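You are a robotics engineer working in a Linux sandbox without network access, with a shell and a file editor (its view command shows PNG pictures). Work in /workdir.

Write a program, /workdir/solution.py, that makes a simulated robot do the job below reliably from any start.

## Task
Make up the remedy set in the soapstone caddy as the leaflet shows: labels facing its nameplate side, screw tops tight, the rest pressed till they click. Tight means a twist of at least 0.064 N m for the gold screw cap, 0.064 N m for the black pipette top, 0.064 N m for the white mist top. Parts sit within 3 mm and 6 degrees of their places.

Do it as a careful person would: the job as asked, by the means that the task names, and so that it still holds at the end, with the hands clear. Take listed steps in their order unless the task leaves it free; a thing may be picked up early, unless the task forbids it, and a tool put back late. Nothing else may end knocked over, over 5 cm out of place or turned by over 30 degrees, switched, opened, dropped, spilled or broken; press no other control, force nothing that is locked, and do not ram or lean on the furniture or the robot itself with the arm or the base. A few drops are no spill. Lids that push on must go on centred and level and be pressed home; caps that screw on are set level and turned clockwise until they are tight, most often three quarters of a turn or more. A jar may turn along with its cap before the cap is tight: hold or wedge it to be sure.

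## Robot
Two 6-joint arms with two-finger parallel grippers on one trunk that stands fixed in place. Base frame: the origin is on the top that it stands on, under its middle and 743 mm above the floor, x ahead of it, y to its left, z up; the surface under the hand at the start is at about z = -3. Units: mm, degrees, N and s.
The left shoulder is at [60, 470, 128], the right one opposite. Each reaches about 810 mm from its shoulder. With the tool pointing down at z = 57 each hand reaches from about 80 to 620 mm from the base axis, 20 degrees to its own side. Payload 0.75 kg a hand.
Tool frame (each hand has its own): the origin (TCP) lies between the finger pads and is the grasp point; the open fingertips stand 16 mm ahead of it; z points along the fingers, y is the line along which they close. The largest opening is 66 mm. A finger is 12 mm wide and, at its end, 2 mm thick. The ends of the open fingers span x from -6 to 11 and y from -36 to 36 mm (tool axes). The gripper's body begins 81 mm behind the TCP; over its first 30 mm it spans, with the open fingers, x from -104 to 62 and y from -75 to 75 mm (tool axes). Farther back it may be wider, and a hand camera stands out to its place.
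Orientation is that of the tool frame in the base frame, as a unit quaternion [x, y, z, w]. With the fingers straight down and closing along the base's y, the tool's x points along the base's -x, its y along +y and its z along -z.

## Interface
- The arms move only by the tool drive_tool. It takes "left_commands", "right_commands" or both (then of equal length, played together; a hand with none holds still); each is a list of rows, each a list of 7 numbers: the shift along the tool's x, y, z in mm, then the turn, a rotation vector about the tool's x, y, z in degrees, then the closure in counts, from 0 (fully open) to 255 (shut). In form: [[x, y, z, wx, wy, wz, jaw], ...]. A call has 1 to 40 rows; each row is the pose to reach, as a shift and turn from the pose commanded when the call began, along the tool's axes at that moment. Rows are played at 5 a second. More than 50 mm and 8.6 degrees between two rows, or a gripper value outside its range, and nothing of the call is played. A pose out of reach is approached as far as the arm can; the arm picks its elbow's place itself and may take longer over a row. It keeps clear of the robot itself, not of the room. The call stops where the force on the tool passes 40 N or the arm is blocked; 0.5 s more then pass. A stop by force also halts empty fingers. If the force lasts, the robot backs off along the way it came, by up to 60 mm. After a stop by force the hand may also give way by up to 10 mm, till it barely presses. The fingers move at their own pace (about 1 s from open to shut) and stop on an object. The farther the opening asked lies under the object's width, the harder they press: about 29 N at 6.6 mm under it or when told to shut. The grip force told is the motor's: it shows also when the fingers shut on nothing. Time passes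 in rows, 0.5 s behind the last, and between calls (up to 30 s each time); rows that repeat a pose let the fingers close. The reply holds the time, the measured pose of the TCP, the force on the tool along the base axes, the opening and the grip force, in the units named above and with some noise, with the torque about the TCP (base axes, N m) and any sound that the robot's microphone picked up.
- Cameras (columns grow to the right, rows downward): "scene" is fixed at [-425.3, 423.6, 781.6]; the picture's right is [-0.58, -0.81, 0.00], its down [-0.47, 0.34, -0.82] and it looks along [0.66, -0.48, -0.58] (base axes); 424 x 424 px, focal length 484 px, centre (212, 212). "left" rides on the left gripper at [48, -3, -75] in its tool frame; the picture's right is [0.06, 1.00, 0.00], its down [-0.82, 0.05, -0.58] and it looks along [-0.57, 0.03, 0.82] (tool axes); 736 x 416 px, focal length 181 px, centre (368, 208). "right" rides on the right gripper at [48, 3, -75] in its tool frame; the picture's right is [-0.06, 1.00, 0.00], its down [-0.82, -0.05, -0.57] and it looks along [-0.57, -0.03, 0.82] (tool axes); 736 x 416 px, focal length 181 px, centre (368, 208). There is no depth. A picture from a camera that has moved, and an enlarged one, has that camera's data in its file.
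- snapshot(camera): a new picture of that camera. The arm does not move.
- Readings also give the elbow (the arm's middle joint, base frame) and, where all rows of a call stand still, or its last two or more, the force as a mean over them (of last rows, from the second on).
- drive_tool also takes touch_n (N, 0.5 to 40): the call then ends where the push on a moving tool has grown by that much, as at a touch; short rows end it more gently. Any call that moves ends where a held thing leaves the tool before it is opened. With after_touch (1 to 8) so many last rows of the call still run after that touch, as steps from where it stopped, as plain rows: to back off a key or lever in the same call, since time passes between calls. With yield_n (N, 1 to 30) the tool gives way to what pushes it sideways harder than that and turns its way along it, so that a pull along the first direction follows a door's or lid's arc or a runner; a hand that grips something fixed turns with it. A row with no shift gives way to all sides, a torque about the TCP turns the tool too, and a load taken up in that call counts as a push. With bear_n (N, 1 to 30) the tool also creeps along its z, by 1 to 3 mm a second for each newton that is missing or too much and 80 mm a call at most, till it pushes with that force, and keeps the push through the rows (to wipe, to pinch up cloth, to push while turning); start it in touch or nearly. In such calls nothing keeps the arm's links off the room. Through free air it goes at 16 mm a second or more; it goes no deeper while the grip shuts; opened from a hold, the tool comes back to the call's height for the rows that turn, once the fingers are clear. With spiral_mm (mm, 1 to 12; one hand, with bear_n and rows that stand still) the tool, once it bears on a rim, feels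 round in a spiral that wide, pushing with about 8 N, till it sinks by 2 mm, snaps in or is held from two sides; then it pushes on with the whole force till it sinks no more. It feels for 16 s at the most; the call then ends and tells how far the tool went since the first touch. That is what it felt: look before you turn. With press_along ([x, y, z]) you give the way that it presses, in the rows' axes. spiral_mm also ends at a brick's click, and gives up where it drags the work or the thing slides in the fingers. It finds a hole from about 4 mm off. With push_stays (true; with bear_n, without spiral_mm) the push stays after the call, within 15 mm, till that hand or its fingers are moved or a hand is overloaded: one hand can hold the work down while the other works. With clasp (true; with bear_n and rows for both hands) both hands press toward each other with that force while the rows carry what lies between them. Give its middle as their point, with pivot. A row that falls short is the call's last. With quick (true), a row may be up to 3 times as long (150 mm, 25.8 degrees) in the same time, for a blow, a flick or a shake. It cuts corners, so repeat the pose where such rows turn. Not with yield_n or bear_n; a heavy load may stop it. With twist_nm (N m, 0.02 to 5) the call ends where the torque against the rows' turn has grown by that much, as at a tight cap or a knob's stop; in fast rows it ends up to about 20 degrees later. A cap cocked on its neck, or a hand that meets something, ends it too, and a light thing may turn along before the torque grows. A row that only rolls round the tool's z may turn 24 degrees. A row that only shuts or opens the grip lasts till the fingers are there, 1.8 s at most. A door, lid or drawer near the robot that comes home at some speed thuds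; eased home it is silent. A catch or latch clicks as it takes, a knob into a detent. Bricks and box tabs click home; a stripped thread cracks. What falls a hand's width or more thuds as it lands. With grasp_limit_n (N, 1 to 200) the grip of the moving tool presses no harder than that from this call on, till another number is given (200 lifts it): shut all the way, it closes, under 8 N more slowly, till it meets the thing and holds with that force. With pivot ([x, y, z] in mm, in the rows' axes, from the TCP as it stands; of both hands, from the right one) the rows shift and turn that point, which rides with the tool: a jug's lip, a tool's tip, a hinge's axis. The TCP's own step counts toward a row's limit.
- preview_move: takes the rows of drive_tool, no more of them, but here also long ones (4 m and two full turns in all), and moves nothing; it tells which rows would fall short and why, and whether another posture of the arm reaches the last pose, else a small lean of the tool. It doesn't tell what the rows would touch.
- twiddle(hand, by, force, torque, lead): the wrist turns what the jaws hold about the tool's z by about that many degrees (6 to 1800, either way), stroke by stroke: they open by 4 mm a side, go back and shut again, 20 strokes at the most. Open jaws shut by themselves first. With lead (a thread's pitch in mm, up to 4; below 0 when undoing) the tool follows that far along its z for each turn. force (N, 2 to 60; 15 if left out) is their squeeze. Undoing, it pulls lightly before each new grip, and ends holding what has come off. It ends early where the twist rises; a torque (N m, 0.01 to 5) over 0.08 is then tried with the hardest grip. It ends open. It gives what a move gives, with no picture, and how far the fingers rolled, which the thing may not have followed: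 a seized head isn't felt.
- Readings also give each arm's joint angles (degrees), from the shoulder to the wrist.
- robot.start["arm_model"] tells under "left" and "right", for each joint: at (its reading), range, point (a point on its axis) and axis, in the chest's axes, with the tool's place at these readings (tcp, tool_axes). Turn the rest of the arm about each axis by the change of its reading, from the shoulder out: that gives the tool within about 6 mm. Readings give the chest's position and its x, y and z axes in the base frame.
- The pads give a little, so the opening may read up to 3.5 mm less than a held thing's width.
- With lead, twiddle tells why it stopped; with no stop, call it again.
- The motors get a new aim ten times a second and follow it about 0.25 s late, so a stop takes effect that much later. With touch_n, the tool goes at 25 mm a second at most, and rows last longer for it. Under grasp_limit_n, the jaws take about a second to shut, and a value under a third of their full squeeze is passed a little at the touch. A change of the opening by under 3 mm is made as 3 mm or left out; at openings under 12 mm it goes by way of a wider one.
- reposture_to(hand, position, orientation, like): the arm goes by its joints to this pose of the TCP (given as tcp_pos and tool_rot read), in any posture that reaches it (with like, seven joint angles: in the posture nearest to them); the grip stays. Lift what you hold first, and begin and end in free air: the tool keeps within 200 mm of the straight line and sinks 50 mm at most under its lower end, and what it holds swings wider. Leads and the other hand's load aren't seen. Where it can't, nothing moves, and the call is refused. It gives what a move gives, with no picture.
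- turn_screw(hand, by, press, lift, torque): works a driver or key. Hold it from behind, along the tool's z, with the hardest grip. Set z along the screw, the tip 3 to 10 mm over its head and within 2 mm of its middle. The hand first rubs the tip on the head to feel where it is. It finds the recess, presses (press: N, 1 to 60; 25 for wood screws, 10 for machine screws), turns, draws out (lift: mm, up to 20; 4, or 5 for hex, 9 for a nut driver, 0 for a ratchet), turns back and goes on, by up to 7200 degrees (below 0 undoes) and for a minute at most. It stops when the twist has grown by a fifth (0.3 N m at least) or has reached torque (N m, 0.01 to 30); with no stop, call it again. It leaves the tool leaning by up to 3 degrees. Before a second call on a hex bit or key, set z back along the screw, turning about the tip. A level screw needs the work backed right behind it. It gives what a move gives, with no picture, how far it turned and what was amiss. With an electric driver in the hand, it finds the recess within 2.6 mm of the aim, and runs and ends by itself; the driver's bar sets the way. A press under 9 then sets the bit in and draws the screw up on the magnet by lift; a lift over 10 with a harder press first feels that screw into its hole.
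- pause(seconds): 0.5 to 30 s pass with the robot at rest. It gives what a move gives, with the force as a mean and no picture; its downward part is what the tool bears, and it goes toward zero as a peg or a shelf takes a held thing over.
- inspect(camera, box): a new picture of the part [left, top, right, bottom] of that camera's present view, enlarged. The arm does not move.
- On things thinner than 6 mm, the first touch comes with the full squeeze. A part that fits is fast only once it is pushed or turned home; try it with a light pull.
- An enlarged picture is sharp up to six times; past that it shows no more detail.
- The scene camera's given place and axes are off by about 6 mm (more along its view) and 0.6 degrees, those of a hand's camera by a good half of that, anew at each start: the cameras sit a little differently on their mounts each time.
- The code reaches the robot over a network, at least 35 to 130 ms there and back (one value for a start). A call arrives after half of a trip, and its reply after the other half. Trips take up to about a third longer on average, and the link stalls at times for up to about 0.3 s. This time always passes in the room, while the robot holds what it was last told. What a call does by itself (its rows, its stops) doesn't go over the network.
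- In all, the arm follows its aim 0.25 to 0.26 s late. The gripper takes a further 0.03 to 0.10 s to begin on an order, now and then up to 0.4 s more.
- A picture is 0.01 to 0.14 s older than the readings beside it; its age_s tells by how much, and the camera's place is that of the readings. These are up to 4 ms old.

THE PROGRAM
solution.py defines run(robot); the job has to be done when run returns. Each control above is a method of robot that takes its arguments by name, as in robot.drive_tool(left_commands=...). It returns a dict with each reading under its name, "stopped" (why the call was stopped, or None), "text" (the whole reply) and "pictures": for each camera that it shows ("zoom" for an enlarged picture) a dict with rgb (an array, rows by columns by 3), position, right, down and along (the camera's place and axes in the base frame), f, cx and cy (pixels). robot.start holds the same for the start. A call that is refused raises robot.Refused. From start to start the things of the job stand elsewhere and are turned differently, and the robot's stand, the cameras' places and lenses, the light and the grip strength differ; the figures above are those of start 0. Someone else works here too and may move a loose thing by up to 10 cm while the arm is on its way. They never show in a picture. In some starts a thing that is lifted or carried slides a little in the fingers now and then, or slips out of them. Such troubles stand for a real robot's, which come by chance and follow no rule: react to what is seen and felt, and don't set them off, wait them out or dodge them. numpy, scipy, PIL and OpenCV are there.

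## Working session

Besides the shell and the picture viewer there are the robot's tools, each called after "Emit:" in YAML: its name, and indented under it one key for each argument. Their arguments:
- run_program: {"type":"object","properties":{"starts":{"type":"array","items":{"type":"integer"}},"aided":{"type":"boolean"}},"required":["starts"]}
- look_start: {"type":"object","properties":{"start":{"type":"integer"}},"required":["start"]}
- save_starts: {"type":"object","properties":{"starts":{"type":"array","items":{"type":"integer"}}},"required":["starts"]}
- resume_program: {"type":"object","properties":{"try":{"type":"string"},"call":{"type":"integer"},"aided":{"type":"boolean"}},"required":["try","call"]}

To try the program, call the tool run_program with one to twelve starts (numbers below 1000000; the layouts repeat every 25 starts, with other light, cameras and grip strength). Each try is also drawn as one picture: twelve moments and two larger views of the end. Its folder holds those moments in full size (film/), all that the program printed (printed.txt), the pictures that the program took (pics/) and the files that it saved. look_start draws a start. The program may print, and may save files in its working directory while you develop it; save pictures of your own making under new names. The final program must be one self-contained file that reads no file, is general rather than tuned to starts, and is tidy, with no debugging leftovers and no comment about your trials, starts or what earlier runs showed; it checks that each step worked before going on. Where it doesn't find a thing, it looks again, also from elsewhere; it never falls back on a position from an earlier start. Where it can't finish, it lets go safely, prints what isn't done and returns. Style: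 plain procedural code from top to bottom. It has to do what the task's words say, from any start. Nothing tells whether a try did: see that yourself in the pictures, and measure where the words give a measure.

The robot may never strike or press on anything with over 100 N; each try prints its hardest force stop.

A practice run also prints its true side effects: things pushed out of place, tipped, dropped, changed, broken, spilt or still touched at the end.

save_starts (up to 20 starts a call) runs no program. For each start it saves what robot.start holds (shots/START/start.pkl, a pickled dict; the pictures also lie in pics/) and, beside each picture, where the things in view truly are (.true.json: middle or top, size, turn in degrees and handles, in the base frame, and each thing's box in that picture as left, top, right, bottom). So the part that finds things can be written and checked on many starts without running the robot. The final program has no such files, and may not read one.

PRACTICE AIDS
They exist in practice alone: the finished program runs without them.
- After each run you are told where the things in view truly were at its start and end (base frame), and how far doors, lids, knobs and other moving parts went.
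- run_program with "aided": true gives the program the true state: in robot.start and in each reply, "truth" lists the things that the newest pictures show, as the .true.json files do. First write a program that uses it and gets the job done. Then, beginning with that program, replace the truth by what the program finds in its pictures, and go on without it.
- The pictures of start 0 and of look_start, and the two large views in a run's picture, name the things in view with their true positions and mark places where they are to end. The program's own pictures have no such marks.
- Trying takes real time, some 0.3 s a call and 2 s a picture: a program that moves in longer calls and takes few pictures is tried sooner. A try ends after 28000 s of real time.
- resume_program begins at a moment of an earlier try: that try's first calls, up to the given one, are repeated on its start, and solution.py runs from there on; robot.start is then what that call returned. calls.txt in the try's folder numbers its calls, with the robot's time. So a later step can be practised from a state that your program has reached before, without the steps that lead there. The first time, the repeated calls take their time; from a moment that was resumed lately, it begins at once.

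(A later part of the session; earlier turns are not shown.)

```bash
cd /workdir; cat src/f_paths.py src/g_look.py
```

```text
# ---------------------------------------------------------------- keeping clear

# Balls (x, y, z, radius) in the tool frame that cover a finger, counted outward from its pad, and the rest of the hand.
FINGER_BALLS = np.array([(0, 1.5, 13.5, 2.5), (5.5, 1.5, 13.5, 2.5), (-2, 3.5, 7, 4), (7, 3.5, 7, 4), (-4, 6, -1, 6), (8, 6, -1, 6),
                         (-7, 9, -11, 9), (9, 9, -11, 9), (-10, 13, -23, 12), (10, 13, -23, 12), (-14, 17, -39, 16),
                         (12, 17, -39, 16), (-9, 17, -58, 17), (9, 17, -58, 17)])
BODY_BALLS = np.array([(x, y, -83, 20) for x in (-11, 11) for y in range(-63, 64, 25)] + [
    (50, 0, -79, 16), (32, 0, -83, 10), (-12, 0, -112, 34), (-58, 0, -122, 18), (-85, -8, -118, 22), (-85, 8, -118, 22),
    (-104, -8, -110, 23), (-104, 8, -110, 23), (0, 0, -150, 40), (0, 0, -200, 38)])

things = {}  # where each thing was last seen
fitted = ["caddy"]  # the caddy and what has been put in it


def arm_balls(hand, joints, width):
    """Centres and radii of balls that cover the arm and what it holds."""
    frames = links(hand, joints + joint_error(hand, joints))
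    finger = FINGER_BALLS + [0, width / 2, 0, 0]
    balls = [finger, finger * [1, -1, 1, 1], BODY_BALLS]
    for name, place in arms[hand]["holds"].items():
        balls += [[*apply(place, height * Z), BOUNDS[name][1, 0]] for height in np.linspace(*BOUNDS[name][:, 2], 7)[1:-1]]
    balls = np.vstack(balls)
    centres = [apply(frames[5], balls[:, :3]), apply(frames[2], np.outer([0, 60, 120, 180, 240], Z)),
               apply(frames[1], np.outer([180, 240, 300], Z))]
    return np.concatenate(centres, -2), np.r_[balls[:, 3], [34] * 5, [28] * 3]


def shell(centres, radii):
    around = unit(np.delete(np.indices((3, 3, 3)).reshape(3, -1).T - 1., 13, 0))
    return (centres[:, None] + np.multiply.outer(radii, around)).reshape(-1, 3)


def robot_points(margin):
    """The trunk, the arms' feet, and the towel rail that runs behind the right shoulder."""
    plate = np.mgrid[-50:171:5, -110:111:5, 3:4].reshape(3, -1).T
    feet = [mesh(*solid(np.add([(102, 0), (102, 22), (60, 26), (55, 128)], margin)), 6).reshape(-1, 3) + 60 * X, plate]
    trunk = mesh(*solid([(56, 0), (56, 60), (38, 70), (30, 120)]), 6).reshape(-1, 3)
    pole = shell(np.linspace([-8, 0, 104], [-160, 22, 590], 30), np.full(30, 24))
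    rail = np.mgrid[-200:61:10, -575:-574, 330:441:10].reshape(3, -1).T
    return np.vstack([trunk, pole, rail] + [part + side * 470 * Y for part in feet for side in (-1, 1)])


def obstacles(hand, without=(), parked=False, margin=0):
    other = HANDS[hand == HANDS[0]]
    clouds = [robot_points(margin), state["cloth"], shell(*arm_balls(other, park_joints(other) if parked else arms[other]["joints"], 66))]
    clouds += [apply(frame, CLOUDS[name]) for name, frame in things.items() if name not in without]
    return cKDTree(np.vstack(clouds), balanced_tree=False, compact_nodes=False)


def clearance(hand, joints, width, tree):
    """Free room round the arm (up to 25 mm) and under it."""
    centres, radii = arm_balls(hand, joints, width)
    room = np.minimum(apply(inverse(things["wall"]), centres)[..., 1] - radii, 25)
    for group in (radii < 12, (radii >= 12) & (radii < 24), radii >= 24):
        distance = tree.query(centres[..., group, :], distance_upper_bound=radii[group].max() + 25)[0]
        room[..., group] = np.minimum(room[..., group], distance - radii[group])
    return room.min(-1), (centres[..., 2] - radii).min(-1) - state["table"]


def travel(hand, goal):
    """Takes the arm to these joint readings by the shortest way that leaves room."""
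    arm, tree = arms[hand], obstacles(hand, margin=22)
    ends = np.array([arm["joints"], goal])
    raised = [joints_for(hand, shift(height * Z) @ tool_pose(hand, ends)) for height in (35, 75, 130)]
    raised += [ends + change for change in ([0, -10, 0, 0, 0, 0], [0, -22, 0, 0, 0, 0], [0, -30, 25, 0, 0, 0])]
    raised += [np.where([0, 1, 1, 1, 1, 0], [0, -12, 85, 0, 95, 0], ends)]
    nodes = np.array([*ends, *[node for node in np.vstack(raised) if joint_room(node) > 0]])
    cost = norm((nodes[:, None] - nodes) * [1, 1, 1, .5, .5, .4]) + 5
    least = {}
    while True:
        before, route = dijkstra(cost, indices=0, return_predecessors=True)[1], [1]
        while route[0]:
            route.insert(0, before[route[0]])
        unchecked = [leg for leg in zip(route, route[1:]) if leg not in least]
        if not unchecked:
            break
        for leg in unchecked:
            room = np.minimum(*clearance(hand, between(hand, *nodes[list(leg)], 10), arm["width"], tree))
            least[leg] = room.min()
            cost[leg] += np.sum(np.maximum(22 - room, 0) ** 3) / 100
    if min(least[leg] for leg in zip(route, route[1:])) < min(0, np.min(clearance(hand, ends, arm["width"], tree))) - 1:
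        raise RuntimeError("no clear way for the " + hand + " arm")
    follow(hand, nodes[route[1:]])


def park_joints(hand):
    return joints_for(hand, pose(rot(180 * Y), [260, np.sign(SHOULDER[hand][1]) * 440, 260]))


def park(hand):
    if abs(arms[hand]["joints"] - park_joints(hand)).max() > 8:
        travel(hand, park_joints(hand))


def move_to(hand, joints):
    park(HANDS[hand == HANDS[0]])
    travel(hand, joints)


# ---------------------------------------------------------------- looking

# Tool poses (x, y, z, yaw, forward lean) from which the right hand overlooks its half; the left hand mirrors them.
OVERLOOKS = ((250, -450, 250, 0, -8), (370, -470, 260, 0, 0), (440, -420, 280, 0, 18), (410, -200, 280, 0, 18),
             (300, -210, 270, 0, 10), (230, -260, 250, 0, -16), (150, -100, 260, 0, 0), (280, -50, 260, 0, 10))


def snap(hand, points=None):
    """An enlarged picture round these points, or of the part of the view that the fingers leave open."""
    arm, full = arms[hand], np.array([736, 416])
    low, high = np.array([150, 0]), np.array([586, 200])
    if points is not None:
        camera = {"camera": tool_now(hand) @ camera_mount(hand), "focal": arm["focal"], "centre": full / 2}
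        pixels = np.clip(project(camera, points), 0, full)
        low, high = pixels.min(0) - 12, pixels.max(0) + 12
    size = full * np.clip(((high - low) / full).max(), .17, 1)
    corner = np.clip((low + high - size) / 2, 0, full - size)
    reply = state["robot"].inspect(camera=hand, box=[int(value) for value in (*corner, *(corner + size))])
    return make_view(hand, arm["joints"], arm["width"], reply["pictures"]["zoom"])


def vantages(point, distance, azimuth, slant, roll):
    """Tool poses from which the camera has the point in the open part of its view."""
    sight = shift(point) @ turn(Z, azimuth) @ turn(Y, slant) @ shift(distance * Z) @ turn(Y, 180) @ turn(Z, roll)
    return sight @ turn(Y, 6) @ shift([-48, 0, 75])


def go_look(hand, point, distance, direction, roll=None):
    """Brings the camera as near as it can to looking at the point from this direction."""
    azimuth, slant, rolls = np.mgrid[0:360:20, 8:60:12, 0:360:30].reshape(3, -1)
    joints = joints_for(hand, vantages(point, distance, azimuth, slant, rolls))
    miss = np.degrees(np.arccos(np.clip((turn(Z, azimuth) @ turn(Y, slant))[:, :3, 2] @ unit(direction), -1, 1)))
    miss += .04 * norm(joints - arms[hand]["joints"]) if roll is None else .2 * abs(joints[:, 5] - roll)
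    joints, tree = joints[np.argsort(miss)], obstacles(hand, parked=True, margin=22)
    joints = joints[joint_room(joints) > 2]
    for first in range(0, len(joints), 40):
        clear = np.minimum(*clearance(hand, joints[first:first + 40], arms[hand]["width"], tree)) > 18
        for choice in joints[first:first + 40][clear]:
            if allowed(hand, choice):
                move_to(hand, choice)
                return True
    return False


def overlook(hand):
    views, side = [], 1 if hand == "right" else -1
    for x, y, z, yaw, lean in OVERLOOKS:
        move_to(hand, joints_for(hand, standing(x, side * y, z, side * yaw) @ turn(Y, 180 - lean)))
        views.append(snap(hand))
    return views


# ---------------------------------------------------------------- finding things

# Colours against the table's, as logarithms of red over green, green over blue and brightness: middle and spread.
COLOURS = {"table": ((0, 0, 0), (.05, .06, .45)), "wood": ((.07, .15, -.3), (.09, .14, .4)),
           "stone": ((-.23, -.23, .15), (.08, .1, .3)), "white": ((-.17, -.19, .55), (.09, .11, .25)),
           "black": ((-.19, -.28, -.85), (.12, .13, .4)), "gold": ((.08, .85, 0), (.22, .35, .6)),
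           "orange": ((.23, 1.2, 0), (.13, .5, .45)), "balm": ((-.1, .35, .45), (.07, .16, .25)),
           "red": ((1.05, -.22, -.5), (.4, .25, .7)), "green": ((-1.15, .38, -.8), (.45, .25, .7)),
           "blue": ((-.63, -1.2, -.6), (.25, .35, .8)), "yellow": ((0, .45, -.2), (.08, .13, .6)),
           "purple": ((.04, -.6, -.1), (.1, .17, .5))}
# Per part: its telling colour, how far along its axis that lies, and the leans at which it can come to rest.
LOOKS = {**{name: (name.split()[0], 33, (0, 20, 50, 75, 90)) for name in BOTTLES},
         "dust cap": ("red", 13, (0, 90)), "lid": ("orange", 6, (0, 14)), "tin": ("balm", 18, (0,)),
         "gold cap": ("gold", 17, (0, 90)), "pipette": ("black", 8, (88, 106)), "mist top": ("white", 20, (0, 88, 106)),
         "roller": ("white", 11, (0, 90))}
LEVEL = (20, 20, 1, .3, .3, 10)


def tints(view, points):
    """Colours at these points against that of the table round the camera's aim."""
    def logs(rgb):
        return np.log(np.concatenate([rgb, rgb.mean(-1, keepdims=True)], -1) + 6) @ [[1, 0, 0], [-1, 1, 0], [0, -1, 0], [0, 0, 1]]

    table = np.median(logs(view["rgb"][::9, ::9][view["open"][::9, ::9] > 0]), 0)
    return logs(sample(view["rgb"], project(view, points))) - table


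def likeness(tint, colour):
    own, table, wood = (np.exp(-.5 * norm((tint - COLOURS[key][0]) / COLOURS[key][1]) ** 2) for key in (colour, "table", "wood"))
    return own / (own + table + wood + .03)


def unclaimed(view, points):
    """Which points show in a view outside the fingers and the things that are known already."""
    mask = view["open"].copy()
    for name, frame in things.items():
        if name not in ("board", "holder", "wall"):
            cloud = apply(frame, EDGES[name][0])
            cloud = cloud[apply(inverse(view["camera"]), cloud)[:, 2] > 20]
            if len(cloud):
                cv2.fillConvexPoly(mask, cv2.convexHull(np.int32(project(view, cloud))), 0)
    return sample(mask, project(view, points)) > .99


def colour_spots(colour, views, height):
    """The places on the table where this colour stands out most."""
    grid = np.mgrid[10:680:2.5, -640:520:2.5, 0:1].transpose(1, 2, 3, 0)[:, :, 0] + (state["table"] + height) * Z
    total, weight = 0, .3
    for view in views:
        trust = unclaimed(view, grid) * unit(view["camera"][:3, 3] - grid)[..., 2] ** 4
        total, weight = total + trust * likeness(tints(view, grid), colour), weight + trust
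    share = total / weight * (norm(grid[..., :2]) > 65) * ((grid[..., 0] > 172) | (abs(grid[..., 1]) < 358))
    share = cv2.GaussianBlur(share, (0, 0), 2.5) - .8 * cv2.GaussianBlur(share, (0, 0), 14)
    peaks = (share == cv2.dilate(share, np.ones((17, 17)))) & (share > .04)
    return grid[peaks][np.argsort(-share[peaks])[:5]]


def resting(name, point, floor, lean, yaw):
    frame = turn(Z, yaw) @ turn(Y, lean) @ shift(-LOOKS[name][1] * Z)
    return shift([*point[:2], floor - apply(frame, EDGES[name][0])[:, 2].min()]) @ frame


def best_views(views, point, count):
    seeing = [view for view in views if unhidden(view, point + 15 * np.r_[np.eye(3), -np.eye(3)], {}).all()]
    return sorted(seeing, key=lambda view: norm(view["camera"][:3, 3] - point))[:count]


def neighbours(name, frame):
    return {other: place for other, place in things.items()
            if other not in (name, "wall", "leaflet", "board") and norm(place[:3, 3] - frame[:3, 3]) < 190}


def match(name, point, views, reach, cell):
    """The pose of a part that best fits the views round this point, and its score."""
    guesses = [resting(name, point, state["table"] + floor, lean, yaw) for floor in (0, 8, 18) for lean in LOOKS[name][2]
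               for yaw in range(0, 360 if lean else 90 if name in BOTTLES else 1, 15)]
    others = neighbours(name, guesses[0])
    fits = [fit(name, guess, views, [5] * 3 + [10] * 3, (1.6, .8, .5), others) for _, guess in sweep(name, guesses, views, reach, cell)[:6]]
    return max(fits, key=lambda result: result[1])[:2]


def find_part(name, views):
    things.pop(name, None)
    best = (None, .3)
    spots = list(colour_spots(LOOKS[name][0], views, 30 if name in (*BOTTLES, "tin") else 14))
    if name == "mist top" and "holder" in things:
        spots.insert(0, apply(things["holder"], [0, 42, 80]))
    for rank, point in enumerate(spots):
        seeing = best_views(views, point, 3)
        if seeing and best[1] < .5:
            frame, score = match(name, point, seeing, 24, 1.3)
            best = max(best, (frame, score - .03 * rank), key=lambda item: item[1])
    if best[0] is not None:
        things[name] = best[0]
    return name in things


def find_flat(name, views, centre, reach, yaws, lean=0):
    """Finds one of the large things anywhere round this centre. Gives its pose and score."""
    guesses = [standing(*centre, state["table"], yaw) @ turn(X, lean) for yaw in yaws]
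    fits = [fit(name, guess, views, LEVEL, (4, 2, 1)) for _, guess in sweep(name, guesses, views, reach, 3.5)[:3]]
    return max(fits, key=lambda result: result[1])[:2]


def find_cloth(views):
    """Points of the room that the yellow and the purple cloth may fill."""
    grid = np.mgrid[150:700:10, 100:620:10, 10:125:10].reshape(3, 55, -1).transpose(1, 2, 0) + state["table"] * Z
    seen, hits = 0, 0
    for view in views:
        shown, tint = unclaimed(view, grid), tints(view, grid)
        seen, hits = seen + shown, hits + shown * (likeness(tint, "yellow") + likeness(tint, "purple") > .5)
    points = grid[(hits >= 2) & (hits > .8 * seen)]
    return points[(abs(apply(inverse(things["board"]), points)[:, :2]) > [115, 85]).any(1)]


# ---------------------------------------------------------------- getting to know the room

# Views of the caddy for calibrating: side from which it is seen (0 is the shoulder's), slant and the wrist's roll.
CALIBRATION_VIEWS = ((0, 10, 150), (60, 45, 120), (0, 50, 30), (-60, 45, 40), (-60, 35, -100), (0, 15, -150), (60, 40, -50), (0, 10, 0))


def calibrate():
    """Measures both arms' errors against the caddy. Tells whether all views agreed."""
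    sightings, caddy = [], None
    for hand in HANDS:
        move_to(hand, joints_for(hand, standing(270, np.sign(SHOULDER[hand][1]) * 50 - 20, 260, 0) @ turn(Y, 168)))
        for side, slant, roll in ((None, 0, 0), *CALIBRATION_VIEWS):
            if side is None:
                view = snap(hand)
                guess = find_flat("caddy", [view], (330, -70), 180, range(-135, -44, 3))[0]
            else:
                direction = (turn(Z, heading(SHOULDER[hand] - caddy[:3, 3]) + side) @ turn(Y, slant))[:3, 2]
                if not go_look(hand, apply(caddy, 28 * Z), 250 + slant, direction, roll):
                    continue
                view = snap(hand, apply(caddy, 1.2 * EDGES["caddy"][0]))
                guess = sweep("caddy", caddy @ turn(Z, np.arange(-8, 9, 2)), [view], 60, 2.5)[0][1]
            frame, score, stiffness = fit("caddy", guess, [view], [30] * 3 + [5] * 3, (5, 3, 2, 1.2, .6, .3, .3))
            caddy = guess if caddy is None else caddy
            if score > .42:
                sightings.append(sighting(view, frame, stiffness))
                caddy, misfit = solve_arm_errors(sightings, caddy)
    things["caddy"], state["table"] = caddy, caddy[2, 3]
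    return len(sightings) > 11 and np.percentile(misfit, 80) < 14


def survey():
    views = overlook("left") + overlook("right")
    left, right = views[:len(OVERLOOKS)], views[len(OVERLOOKS):]
    things["wall"] = find_flat("wall", right[:3], (410, -665), 60, np.arange(-8, 8.1, 1))[0]
    things["leaflet"] = find_flat("leaflet", left[2:5] + right[2:5], (480, -60), 150, range(-114, -65, 2), 60)[0]
    things["board"] = find_flat("board", left, (330, 210), 130, range(-120, -59, 3))[0]
    things["holder"] = find_flat("holder", right, (330, -350), 130, range(-120, -59, 3))[0]
    for name in LOOKS:
        find_part(name, views)
    state["cloth"] = find_cloth(left)


def begin(robot):
    state["robot"] = robot
    take_readings(robot.start)
    things.update(wall=shift([400, -600, 0]), leaflet=standing(390, -60, 0, -90) @ turn(X, 60))
    for hand in sorted(HANDS, key=lambda hand: -tool_now(hand)[2, 3]):
        arms[hand]["focal"] = robot.start["pictures"][hand]["f"]
        reposture(hand, park_joints(hand))
```

```bash
cd /workdir; cat src/h_study.py src/i_plan.py
```

```text
# ---------------------------------------------------------------- looking closely

def middle_of(name):
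    return apply(things[name], LOOKS[name][1] * Z)


def around(name, frame, margin):
    return (apply(frame, EDGES[name][0][::7])[:, None] + margin * np.r_[np.eye(3), -np.eye(3)]).reshape(-1, 3)


def nearest_hand(point):
    return min(HANDS, key=lambda hand: norm(SHOULDER[hand] - point))


def lightness(name, frame, views, normal, patches, channel):
    """How much lighter one patch of a face is than another, in the view that faces it best; nan where none shows it."""
    best, patches = (.3, np.nan), apply(frame, patches)
    for view in views:
        facing = unit(view["camera"][:3, 3] - patches[0, 0]) @ frame[:3, :3] @ normal
        if facing > best[0] and unhidden(view, np.vstack(patches), neighbours(name, frame)).mean() > .85:
            light, dark = np.median(channel(sample(view["rgb"], project(view, patches)), -1), -1) + 5
            best = facing, np.log(light / dark)
    return best[1]


def orient(name, views):
    """Tells a bottle's label side and a plain cap's open end. Gives False while the views leave that open."""
    if name in BOTTLES:
        frames, face = things[name] @ turn(Z, np.arange(4) * 90), np.mgrid[-8:9:2, -15.2:-15, 0:1.01:.1].reshape(3, -1).T
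        signs = np.array([lightness(name, frame, views, -Y, [face * [1, 1, 12] + 34 * Z, face * [1, 1, .5] + 49.3 * Z], np.min)
                          for frame in frames])
    elif name in ("gold cap", "dust cap", "lid"):
        (bore, _), (radius, _, height) = SHAPES[name][0][0][0], BOUNDS[name][1]
        frames, ring = things[name] @ [np.eye(4), shift(height * Z) @ turn(Y, 180)], turn(Z, np.arange(36) * 10)[:, :3, 0]
        signs = np.array([lightness(name, frame, views, -Z, [ring * (bore + radius) / 2, ring * (bore - 2)], np.max) for frame in frames])
    else:
        return True
    things[name] = frames[np.nan_to_num(signs, nan=.55).argmax()]
    return np.isnan(signs).sum() < 2 or (signs > .8).any()


def refine(names, views):
    """Fits things to the views, letting each camera give a little. Gives the last thing's score."""
    for scales in ((2.4, 1.2, .8), (.8, .4), (.4, .3)):
        for name in names:
            things[name], score, _ = fit(name, things[name], views, [4] * 3 + [6] * 3, scales, neighbours(name, things[name]))
        group = {other: inverse(things[name]) @ things[other] for other in names}
        for view in views:
            seen = fit(group, things[name], [view], [.7] * 3 + [.1] * 3, scales[-2:], neighbours(name, things[name]))[0]
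            view["camera"] = things[name] @ inverse(seen) @ view["camera"]
    return score


def close_views(name, azimuths):
    """Pictures of a part from these sides."""
    hand, views = nearest_hand(middle_of(name)), []
    for azimuth in azimuths:
        if go_look(hand, middle_of(name), 185, (turn(Z, azimuth) @ turn(Y, 44))[:3, 2]):
            views.append(snap(hand, around(name, things[name], 22)))
    return views


def study(name):
    """Measures a part from opposite corners. Tells whether it is still there."""
    frame, views = things[name], []
    across = heading(SHOULDER[nearest_hand(middle_of(name))] - middle_of(name)) + 90
    corner = across + (heading(frame[:3, 2 if tilt(frame) > 30 else 0]) - across) % 90 - 45
    for azimuths in ((corner, corner + 180), (corner + 90, corner + 270)):
        views += close_views(name, azimuths)
        if not views:
            return False
        things[name] = max(fit(name, frame, views, [5] * 3 + [10] * 3, (2.4, 1.6, .8, .5), neighbours(name, frame))[:2],
                           match(name, middle_of(name), views, 14, .8), key=lambda result: result[1])[0]
        if refine([name], views) < .3:
            return False
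        if orient(name, views):
            break
    return True


def locate(name):
    """Looks for a part where it was last seen, then round that place, then all over the table."""
    if name in things:
        point, views = middle_of(name), []
        if study(name):
            return
        hand = nearest_hand(point)
        for azimuth in (0, 120, 240):
            if go_look(hand, point, 300, (turn(Z, azimuth) @ turn(Y, 22))[:3, 2]):
                views.append(snap(hand))
        if find_part(name, views) and study(name):
            return
    if not (find_part(name, overlook("left") + overlook("right")) and study(name)):
        raise RuntimeError("the " + name + " is not to be seen")


# ---------------------------------------------------------------- choosing grips

# Per part: height of the grip on its axis, its width there, and how far ahead of the TCP it is held.
GRIPS = {**{name: (42, 30, 6) for name in BOTTLES}, "tin": (17, 49.6, 10), "roller": (12.5, 15.2, 12.5), "gold cap": (20, 24.2, 9),
         "pipette": (9, 26, 10), "mist top": (10, 29, 9), "dust cap": (15, 25, 8), "lid": (7, 57, 11.5)}
# Per part: what it goes into or onto, its place there, and the heights above that place at which it has to find an opening.
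SEATS = {**{name: ("caddy", (x, 0, 11), (17,)) for name, x in zip(BOTTLES, POCKETS)}, "tin": ("caddy", (92, 0, 28), (6,)),
         "roller": ("blue bottle", 58.7 * Z, (8.3,)), "gold cap": ("blue bottle", 54 * Z, (27, 12.7)),
         "pipette": ("green bottle", 54 * Z, (57, 12.7)), "mist top": ("red bottle", 54 * Z, (57, 12.7)),
         "dust cap": ("mist top", 17.5 * Z, (20.5, 5)), "lid": ("tin", 14 * Z, (10,))}
SPINS, LEANS = np.arange(0, 360, 15), np.arange(-135, 136, 5)


def opening(hand, name, tool):
    """How wide to open round a part: amply, where there is room for that."""
    tree, widths = obstacles(hand, [name], parked=True), np.minimum(GRIPS[name][1] + np.array([14, 11, 8, 6]), 66)
    return max(widths, key=lambda width: min(clearance(hand, joints_for(hand, tool), width, tree)[0], 2))


def seat(name):
    """The upright pose in which a part belongs."""
    base, place, entries = SEATS[name]
    return standing(*apply(things[base], place + entries[-1] * Z) - entries[-1] * Z, heading(things["caddy"][:3, 0]))


def grip_poses(name, leans=LEANS):
    """Tool poses in the part's frame, by spin about its axis and lean from it."""
    height, _, ahead = GRIPS[name]
    return shift(height * Z) @ turn(Z, SPINS)[:, None] @ turn(Y, 180 + leans) @ shift([-2.5, 0, -ahead])


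def rise(name):
    """How far a part is lifted straight up to come clear."""
    return 45 - .6 * BOUNDS[name][0, 2]


def awkwardness(hand, tools, name, tree):
    """A price for coming down on a part in each of these tool poses: for leaning, tight joints and tight room."""
    joints = joints_for(hand, shift(np.outer([0, .4, 1], rise(name) * Z))[:, None, None] @ tools)
    slack, lean = joint_room(joints).min(0), 180 - tilt(tools)
    cost = .15 * lean + .006 * lean ** 2 + 200 * tools[..., 2, 1] ** 2 + 40 / (abs(slack) + 1)
    cost[(slack < 1) | (np.ptp(joints, axis=0).max(-1) > 40) | (lean > 68) | (abs(tools[..., 2, 1]) > .6)] = np.inf
    possible = np.isfinite(cost)
    if possible.any():
        room, floor = np.min(clearance(hand, joints[:, possible], GRIPS[name][1] + 6, tree), 1)
        cost[possible] += np.where((room > -2) & (floor > 0), 120 / (abs(room + 2) + .5), np.inf)
    return cost


def free_spots(name):
    """Places on the bare table with room round them, best those that both arms reach."""
    grid = np.mgrid[110:460:15, -330:331:15, 0:1].reshape(3, -1).T + state["table"] * Z
    points = obstacles("right", [name]).data
    room = cKDTree(points[points[:, 2] < 110, :2]).query(grid[:, :2])[0]
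    room = np.minimum(room, norm(abs(grid[:, :2]) - SHOULDER["left"][:2]) - 200)
    worth = np.minimum(room, 70) - .15 * np.maximum(norm(abs(grid) - SHOULDER["right"]) - 540, 0)
    spots = []
    for k in np.argsort(-worth):
        if len(spots) < 3 and room[k] > 42 and all(norm(grid[k] - spot) > 60 for spot in spots):
            spots.append(grid[k])
    return spots


def prices(name, frame, trees):
    return np.array([awkwardness(hand, frame @ grip_poses(name), name, tree) for hand, tree in zip(HANDS, trees)])


def cheapest(name, taking, leaving, may_turn):
    """Price, turn of the goal, hand, spin and lean (as indices) of the best way to take a part and leave it."""
    unfit = np.where((SPINS % 90 > 0) & (name in BOTTLES), np.inf, 0)[:, None]
    costs = np.array([unfit + taking + np.roll(leaving, -k, 1) for k in range(len(SPINS) if may_turn else 1)])
    return costs.min(), *np.unravel_index(costs.argmin(), costs.shape)


def stopovers(name):
    """Poses on the bare table in which a part can be left for a new grip."""
    start = things[name]
    for spot in free_spots(name):
        if name not in ("roller", "pipette", "mist top"):
            yield shift(spot)
        for yaw in range(90, 271, 45) if tilt(start) > 45 else ():
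            laid = turn(Z, yaw) @ turn(Y, 90 - tilt(start)) @ turn(Z, -heading(start[:3, 2])) @ pose(start[:3, :3])
            yield shift(spot + BOUNDS[name][1, 0] * Z) @ laid @ shift(-BOUNDS[name].mean(0))


def plan_move(name):
    """The hand, grip and goal that bring a part to its seat, or to a place and pose from which that is easier."""
    if name not in BOTTLES:
        things[name] = standing(*things[name][:3, 3], heading(things[name][:3, 2])) @ turn(Y, tilt(things[name]))
    trees = [obstacles(hand, [name], parked=True) for hand in HANDS]
    taking, seating = prices(name, things[name], trees), prices(name, seat(name), trees)
    stops = [(stop, prices(name, stop, trees)) for stop in stopovers(name)]
    while True:
        options = [(*cheapest(name, taking, seating, name not in BOTTLES), seat(name), True)]
        for stop, there in stops:
            price, *choice = cheapest(name, taking, there, tilt(stop) < 45)
            onward = cheapest(name, np.roll(there, -choice[0], 1), seating, name not in BOTTLES)[0]
            options.append((price + min(onward, 400) + 10, *choice, stop, False))
        price, yaw, arm, spin, lean, goal, direct = min(options, key=lambda option: option[0])
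        if price == np.inf:
            raise RuntimeError("there is no room to grip the " + name)
        hand, grip = HANDS[arm], grip_poses(name)[spin, lean]
        if allowed(hand, joints_for(hand, things[name] @ grip)):
            return hand, grip, goal @ turn(Z, SPINS[yaw]), direct
        taking[arm, spin, lean] = np.inf
```

```bash
cd /workdir; cat src/j_handle.py src/k_fasten.py dev/h.py dev/ed.py; cat solution.py
```

```text
# ---------------------------------------------------------------- taking and placing

def raised(tool, height):
    return shift(height * Z) @ tool


def check_hold(hand, name):
    if not -4.5 < arms[hand]["width"] - GRIPS[name][1] < 3:
        raise RuntimeError("the " + name + " is not rightly between the fingers")


def grasp(hand, name, grip):
    """Comes over a part, checks its place, goes down and shuts the fingers on it."""
    arms[hand]["jaw"] = jaw_for(opening(hand, name, things[name] @ grip))
    move_to(hand, joints_for(hand, raised(things[name] @ grip, rise(name))))
    view = snap(hand, around(name, things[name], 10))
    frame, score, _ = fit(name, things[name], [view], [1.5, 1.5, .3, .3, .3, 1], others=neighbours(name, things[name]))
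    if score < .25:
        raise RuntimeError("the " + name + " is no longer where it was")
    things[name] = frame
    glide(hand, raised(frame @ grip, 10))
    settle(hand, frame @ grip, 10 * Z, .8)
    set_jaw(hand, 0)
    place = inverse(tool_now(hand)) @ frame
    arms[hand]["holds"] = {name: shift(-apply(place, GRIPS[name][0] * Z) * Y) @ place}
    arms[hand]["origin"] = tool_now(hand)
    del things[name]
    check_hold(hand, name)


def measure_hold(hand, name):
    """Sees how the part lies in the fingers."""
    check_hold(hand, name)
    tool, place = tool_now(hand), arms[hand]["holds"][name]
    view = snap(hand, around(name, tool @ place, 8))
    view["camera"] = camera_mount(hand)
    stayed = fit(name, place, [view], [.3, .3, .3, .3, .6, .3], (.8, .5, .3, .2))
    slid = fit(name, place, [view], [3, .5, 3, 1, 6, 1], (2.4, 1.2, .6, .3, .2))
    place, score, _ = slid if slid[1] > stayed[1] + .06 else stayed
    if score < .2:
        raise RuntimeError("the " + name + " has slid in the fingers")
    arms[hand]["holds"][name] = place
    return place


def release(hand, name):
    things[name] = tool_now(hand) @ arms[hand]["holds"].pop(name)
    set_jaw(hand, opening(hand, name, tool_now(hand)))
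    glide(hand, raised(tool_now(hand), rise(name)))


def sight_caddy(hand, tool, point):
    """Moves the hand, turned as this tool is, to where its camera sees the point, and measures the caddy's place anew."""
    camera, ray = apply(tool, CAMERA_MOUNT[hand][:3, 3]), tool[:3, :3] @ [-.12, 0, 1]
    aside = point - camera - ray * (point[2] - camera[2]) / ray[2]
    joints = joints_for(hand, shift(np.outer([1, .7, .4, 0], aside)) @ tool)
    room = np.minimum(*clearance(hand, joints, arms[hand]["width"], obstacles(hand, parked=True)))
    move_to(hand, joints[np.minimum(np.minimum(room, 4 * joint_room(joints)), 8).argmax()])
    caddy, view = things["caddy"], snap(hand, around("caddy", things["caddy"], 10))
    group = {name: inverse(caddy) @ things[name] for name in fitted}
    held = {name: tool_now(hand) @ place for name, place in arms[hand]["holds"].items()}
    frame, score, _ = fit(group, caddy, [view], [3, 3, .5, .1, .1, 1], others=held)
    if score < .33:
        raise RuntimeError("the caddy is no longer where it was")
    things.update({name: frame @ place for name, place in group.items()})
    return frame @ inverse(caddy)


def lower(hand, tool):
    """Goes down gently. Gives how far above the pose the tool has stayed."""
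    glide(hand, tool, 4, free=False)
    return tool_now(hand)[2, 3] - tool[2, 3]


def feel_in(hand, tool):
    """Bears lightly on a rim and circles, wider and wider, till the part sinks in."""
    for radius in (0, 1.5, 2.5, 3.5, 5):
        if radius:
            circle = shift(radius * turn(Z, np.arange(0, 361, 45))[:, :3, 0]) @ tool
            follow(hand, joints_for(hand, circle), free=False)
        if lower(hand, tool) < 2.5:
            return True
    return False


def put(hand, name, goal, seating):
    """Brings the held part to its goal and lets go."""
    entries = SEATS[name][2] if seating else ()
    hover = raised(goal @ inverse(arms[hand]["holds"][name]), max(entries, default=10) + 25)
    if seating:
        goal = sight_caddy(hand, hover, goal[:3, 3]) @ goal
    move_to(hand, joints_for(hand, hover))
    for entry in entries:
        place = measure_hold(hand, name)
        tool = goal @ inverse(place)
        glide(hand, raised(tool, entry + 8))
        settle(hand, raised(tool, entry + 3), apply(place, (entry == entries[0]) * BOUNDS[name][0, 2] * Z), .4)
        feel_in(hand, raised(tool, entry - 4.5))
    short = lower(hand, raised(goal @ inverse(arms[hand]["holds"][name]), -2))
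    release(hand, name)


# ---------------------------------------------------------------- pressing and screwing

def grasp_from_above(name, roll):
    """Takes a part that sits in its place with the wrist's axis on its own, near this reading of the last joint."""
    height, _, ahead = GRIPS[name]
    tools = shift(apply(things[name], height * Z) + ahead * Z) @ turn(Z, SPINS)[:, None] @ turn(Y, 180)
    costs = np.array([awkwardness(hand, tools, name, obstacles(hand, [name], parked=True))
                      + .1 * abs(joints_for(hand, tools)[..., 5] - roll) for hand in HANDS])
    arm, spin, _ = np.unravel_index(costs.argmin(), costs.shape)
    grasp(HANDS[arm], name, inverse(things[name]) @ tools[spin, 0])
    return HANDS[arm]


def bear(hand, joints, force):
    """Aims the soft joints past these readings so that the tool pushes straight down."""
    frames = links(hand, joints + joint_error(hand, joints))
    torque = torque_of(frames, frames[5][:3, 3], -Z)
    aim = joints - lag(hand, joints, np.tanh(force * torque / .3)) + force * torque / STIFFNESS
    return command(hand, [*between(hand, arms[hand]["command"], aim, 3), aim])


"""dev harness: logging proxy, checkpoints, overlays"""
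from dv import *
import os,traceback
LOG=[None];N=[0];TR={};LAST={};PIC=[0]
def log(*a):
    if LOG[0] is None: LOG[0]=open('log.txt','w')
    print(N[0],*a,file=LOG[0],flush=True)
STD=('_tcp_pos','_tool_rot','_contact_force','_ft_torque','_width','_grip_force','_joint angles','_elbow','chest position','chest axes','time_s','text','pictures','truth')
class Proxy:
    def __init__(s,r): s.r=r;s.start=r.start;s.Refused=r.Refused
    def __getattr__(s,k):
        f=getattr(s.r,k)
        def g(**a):
            r=f(**a);N[0]+=1
            for t in r.get('truth') or []: TR[NAMES.get(t['name'],t['name'])]=t
            if k not in ('inspect','preview_move'):
                LAST.update(r)
                x={q:v for q,v in r.items() if v is not None and not q.endswith(STD) and 'mean' not in q and 'allow a turn' not in q and 'stops so' not in q and 'stopped i' not in q}
                if x: log('  reply',k,x)
            return r
        return g
def wrapf(name,post=None,pre=None):
    f=getattr(core,name)
    def g(*a,**k):
        if pre: pre(*a,**k)
        r=f(*a,**k)
        if post: post(r,*a,**k)
        return r
    setattr(core,name,g);globals()[name]=g
def P(T): return '%s t%.1f'%(T[:3,3].round(1),tilt(T))
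def save(tag,ims):
    PIC[0]+=1;os.makedirs('o',exist_ok=True);mont(ims,len(ims),'o/%04d_%s.jpg'%(N[0],tag.replace(' ','')))
def dump(tag,parts,prior,res,views):
    os.makedirs('d',exist_ok=True)
    pickle.dump((parts,prior,res,[dict(camera=v['camera'],focal=v['focal'],centre=v['centre'],rgb=cv2.imencode('.jpg',np.uint8(v['rgb']),[1,98])[1],open=cv2.imencode('.png',np.uint8(v['open']))[1]) for v in views]),open('d/%04d_%s.pkl'%(N[0],tag),'wb'))
def undump(f):
    d=pickle.load(open(f,'rb'))
    for v in d[3]: v.update(rgb=np.float32(cv2.imdecode(v['rgb'],1)),open=np.float32(cv2.imdecode(v['open'],0)),slopes={})
    return d
def truth_of(n):
    t=TR.get(n);return (t['centre'],t['yaw'],t['tilt']) if t else None
def hook():
    def pfit(r,parts,frame,views,*a,**k):
        c=sys._getframe(2).f_code.co_name
        if c in ('grasp','measure_hold','sight_caddy'):
            pp={parts:np.eye(4)} if isinstance(parts,str) else parts
            log('  fit',c,'%.2f'%r[1],difference(r[0],frame).round(1))
            save(c,[draw(v,[(n,r[0]@p) for n,p in pp.items()],crop=1.3 if len(pp)<2 else 1) for v in views])
            dump(c,parts,frame,r[0],views)
    wrapf('fit',pfit)
    def pref(r,names,views):
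        n=names[-1];log('  refine',names,'%.2f'%r,apply(things[n],BOUNDS[n].mean(0)).round(1),'t%.1f'%tilt(things[n]),'true',truth_of(n))
        save('refine_'+n,[draw(v,[(m,things[m]) for m in names[::-1]],crop=1.6) for v in views])
        dump('refine',names,None,dict(things),views)
    wrapf('refine',pref)
    wrapf('plan_move',lambda r,n,*a:log('plan',n,r[0],'direct' if r[3] else 'stage',r[2][:3,3].round(),'leans',(180-tilt(things[n]@r[1])).round(),(180-tilt(r[2]@r[1])).round()))
    wrapf('settle',lambda r,h,t,p,*a:log('  settle',(apply(tool_now(h),p)-apply(t,p)).round(2),difference(tool_now(h),t)[3:].round(1)))
    wrapf('lower',lambda r,h,t,*a:log('  lower',difference(tool_now(h),t).round(1),LAST[h+'_contact_force']))
    wrapf('set_jaw',lambda r,h,w,**k:log('  jaw',w,arms[h]['width'],LAST[h+'_grip_force'],P(tool_now(h))))
    wrapf('overlook',lambda r,h:dump('overlook',h,None,dict(things),r))
    wrapf('allowed',lambda r,h,q:r or log('  not allowed',q.round()))
    wrapf('find_part',lambda r,n,*a:log('  find',n,P(things[n]) if r else None))
def watch(hand,point,dist=170):
    """put this hand's camera at a low side view of point"""
    az,sl,ro=np.mgrid[0:360:15,60:85:5,0:360:30].reshape(3,-1);q=joints_for(hand,vantages(point,dist,az,sl,ro));other=HANDS[hand==HANDS[0]]
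    c=-sl+.3*abs(wrap(2*(az-heading(tool_now(other)[:3,0])))/2);q=q[np.argsort(c)];q=q[joint_room(q)>2]
    ok=np.minimum(*clearance(hand,q,66,obstacles(hand,margin=22)))>20;arms[hand]['jaw']=0;travel(hand,q[ok.argmax()])
def peek(hand,point,tag,r=22):
    v=snap(hand,point+r*np.r_[np.eye(3),-np.eye(3)]);save('peek_'+tag,[np.uint8(np.clip(v['rgb'][:,160:576,::-1]*1.3,0,255))]);return v
def checkpoint(tag):
    pickle.dump((arm_error,things,fitted,arms,{k:v for k,v in state.items() if k!='robot'}),open('ck_%d.pkl'%N[0],'wb'));log('CHECKPOINT',tag)
def start(robot,ck=None):
    hook();p=Proxy(robot)
    if ck:
        run,n=ck;a,t,f,ar,st=pickle.load(open(f'/workdir/runs/{run}/ck_{n}.pkl','rb'));N[0]=n
        arm_error.update(a);things.update(t);fitted[:]=f;state.update(st);state['robot']=p
        for h in ar: arms[h].update(ar[h])
    return p
def sub(f,*pairs):
    import glob
    p=glob.glob('/workdir/src/%s*.py'%f)[0] if len(f)<3 else f;s=open(p).read()
    for a,b in zip(pairs[::2],pairs[1::2]):
        assert a in s,(f,a)
        s=s.replace(a,b)
    open(p,'w').write(s)
def func(name,text):
    import glob,re
    for p in glob.glob('/workdir/src/*.py'):
        s=open(p).read();m=re.search(r'^def %s\(.*?\n\n\n'%name,s,re.S|re.M)
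        if m:
            open(p,'w').write(s[:m.start()]+(text.strip('\n')+'\n\n\n' if text else '')+s[m.end():]);return
    raise KeyError(name)
import sys; sys.path.insert(0,'/workdir/dev')
import h
from h import *
def run(robot):
    robot=start(robot,('026_start102',571));c=core;hand='right'
    for n,pre in (('pipette',180),('mist top',0)):
        b=SEATS[n][0]
        if not pre: hand=c.grasp_from_above(n,-165)
        q=arms[hand]['joints'];T=tool_now(hand);R=[]
        for a in [*range(30,pre+1,30),*range(pre+5,pre+150,5)]:
            roll=q[5]+a
            if roll>173: break
            j=joints_for(hand,raised(T,tool_now(hand)[2,3]-T[2,3]));j[5]=roll;r=bear(hand,j,2)
            R.append([a,*difference(tool_now(hand),T)[:3].round(1),(arms[hand]['joints']-j)[5].round(1),100*LAST[hand+'_ft_torque'][2],arms[hand]['width']])
            if r or norm(R[-1][1:3])>3: break
        for row in np.array(R).T: log(' '.join('%g'%v for v in row))
        c.release(hand,n);things[n]=raised(seat(n),-1);c.refine([b,n],close_views(n,(130,230)));log('RESULT',n,difference(things[n],seat(n)).round(1))
```

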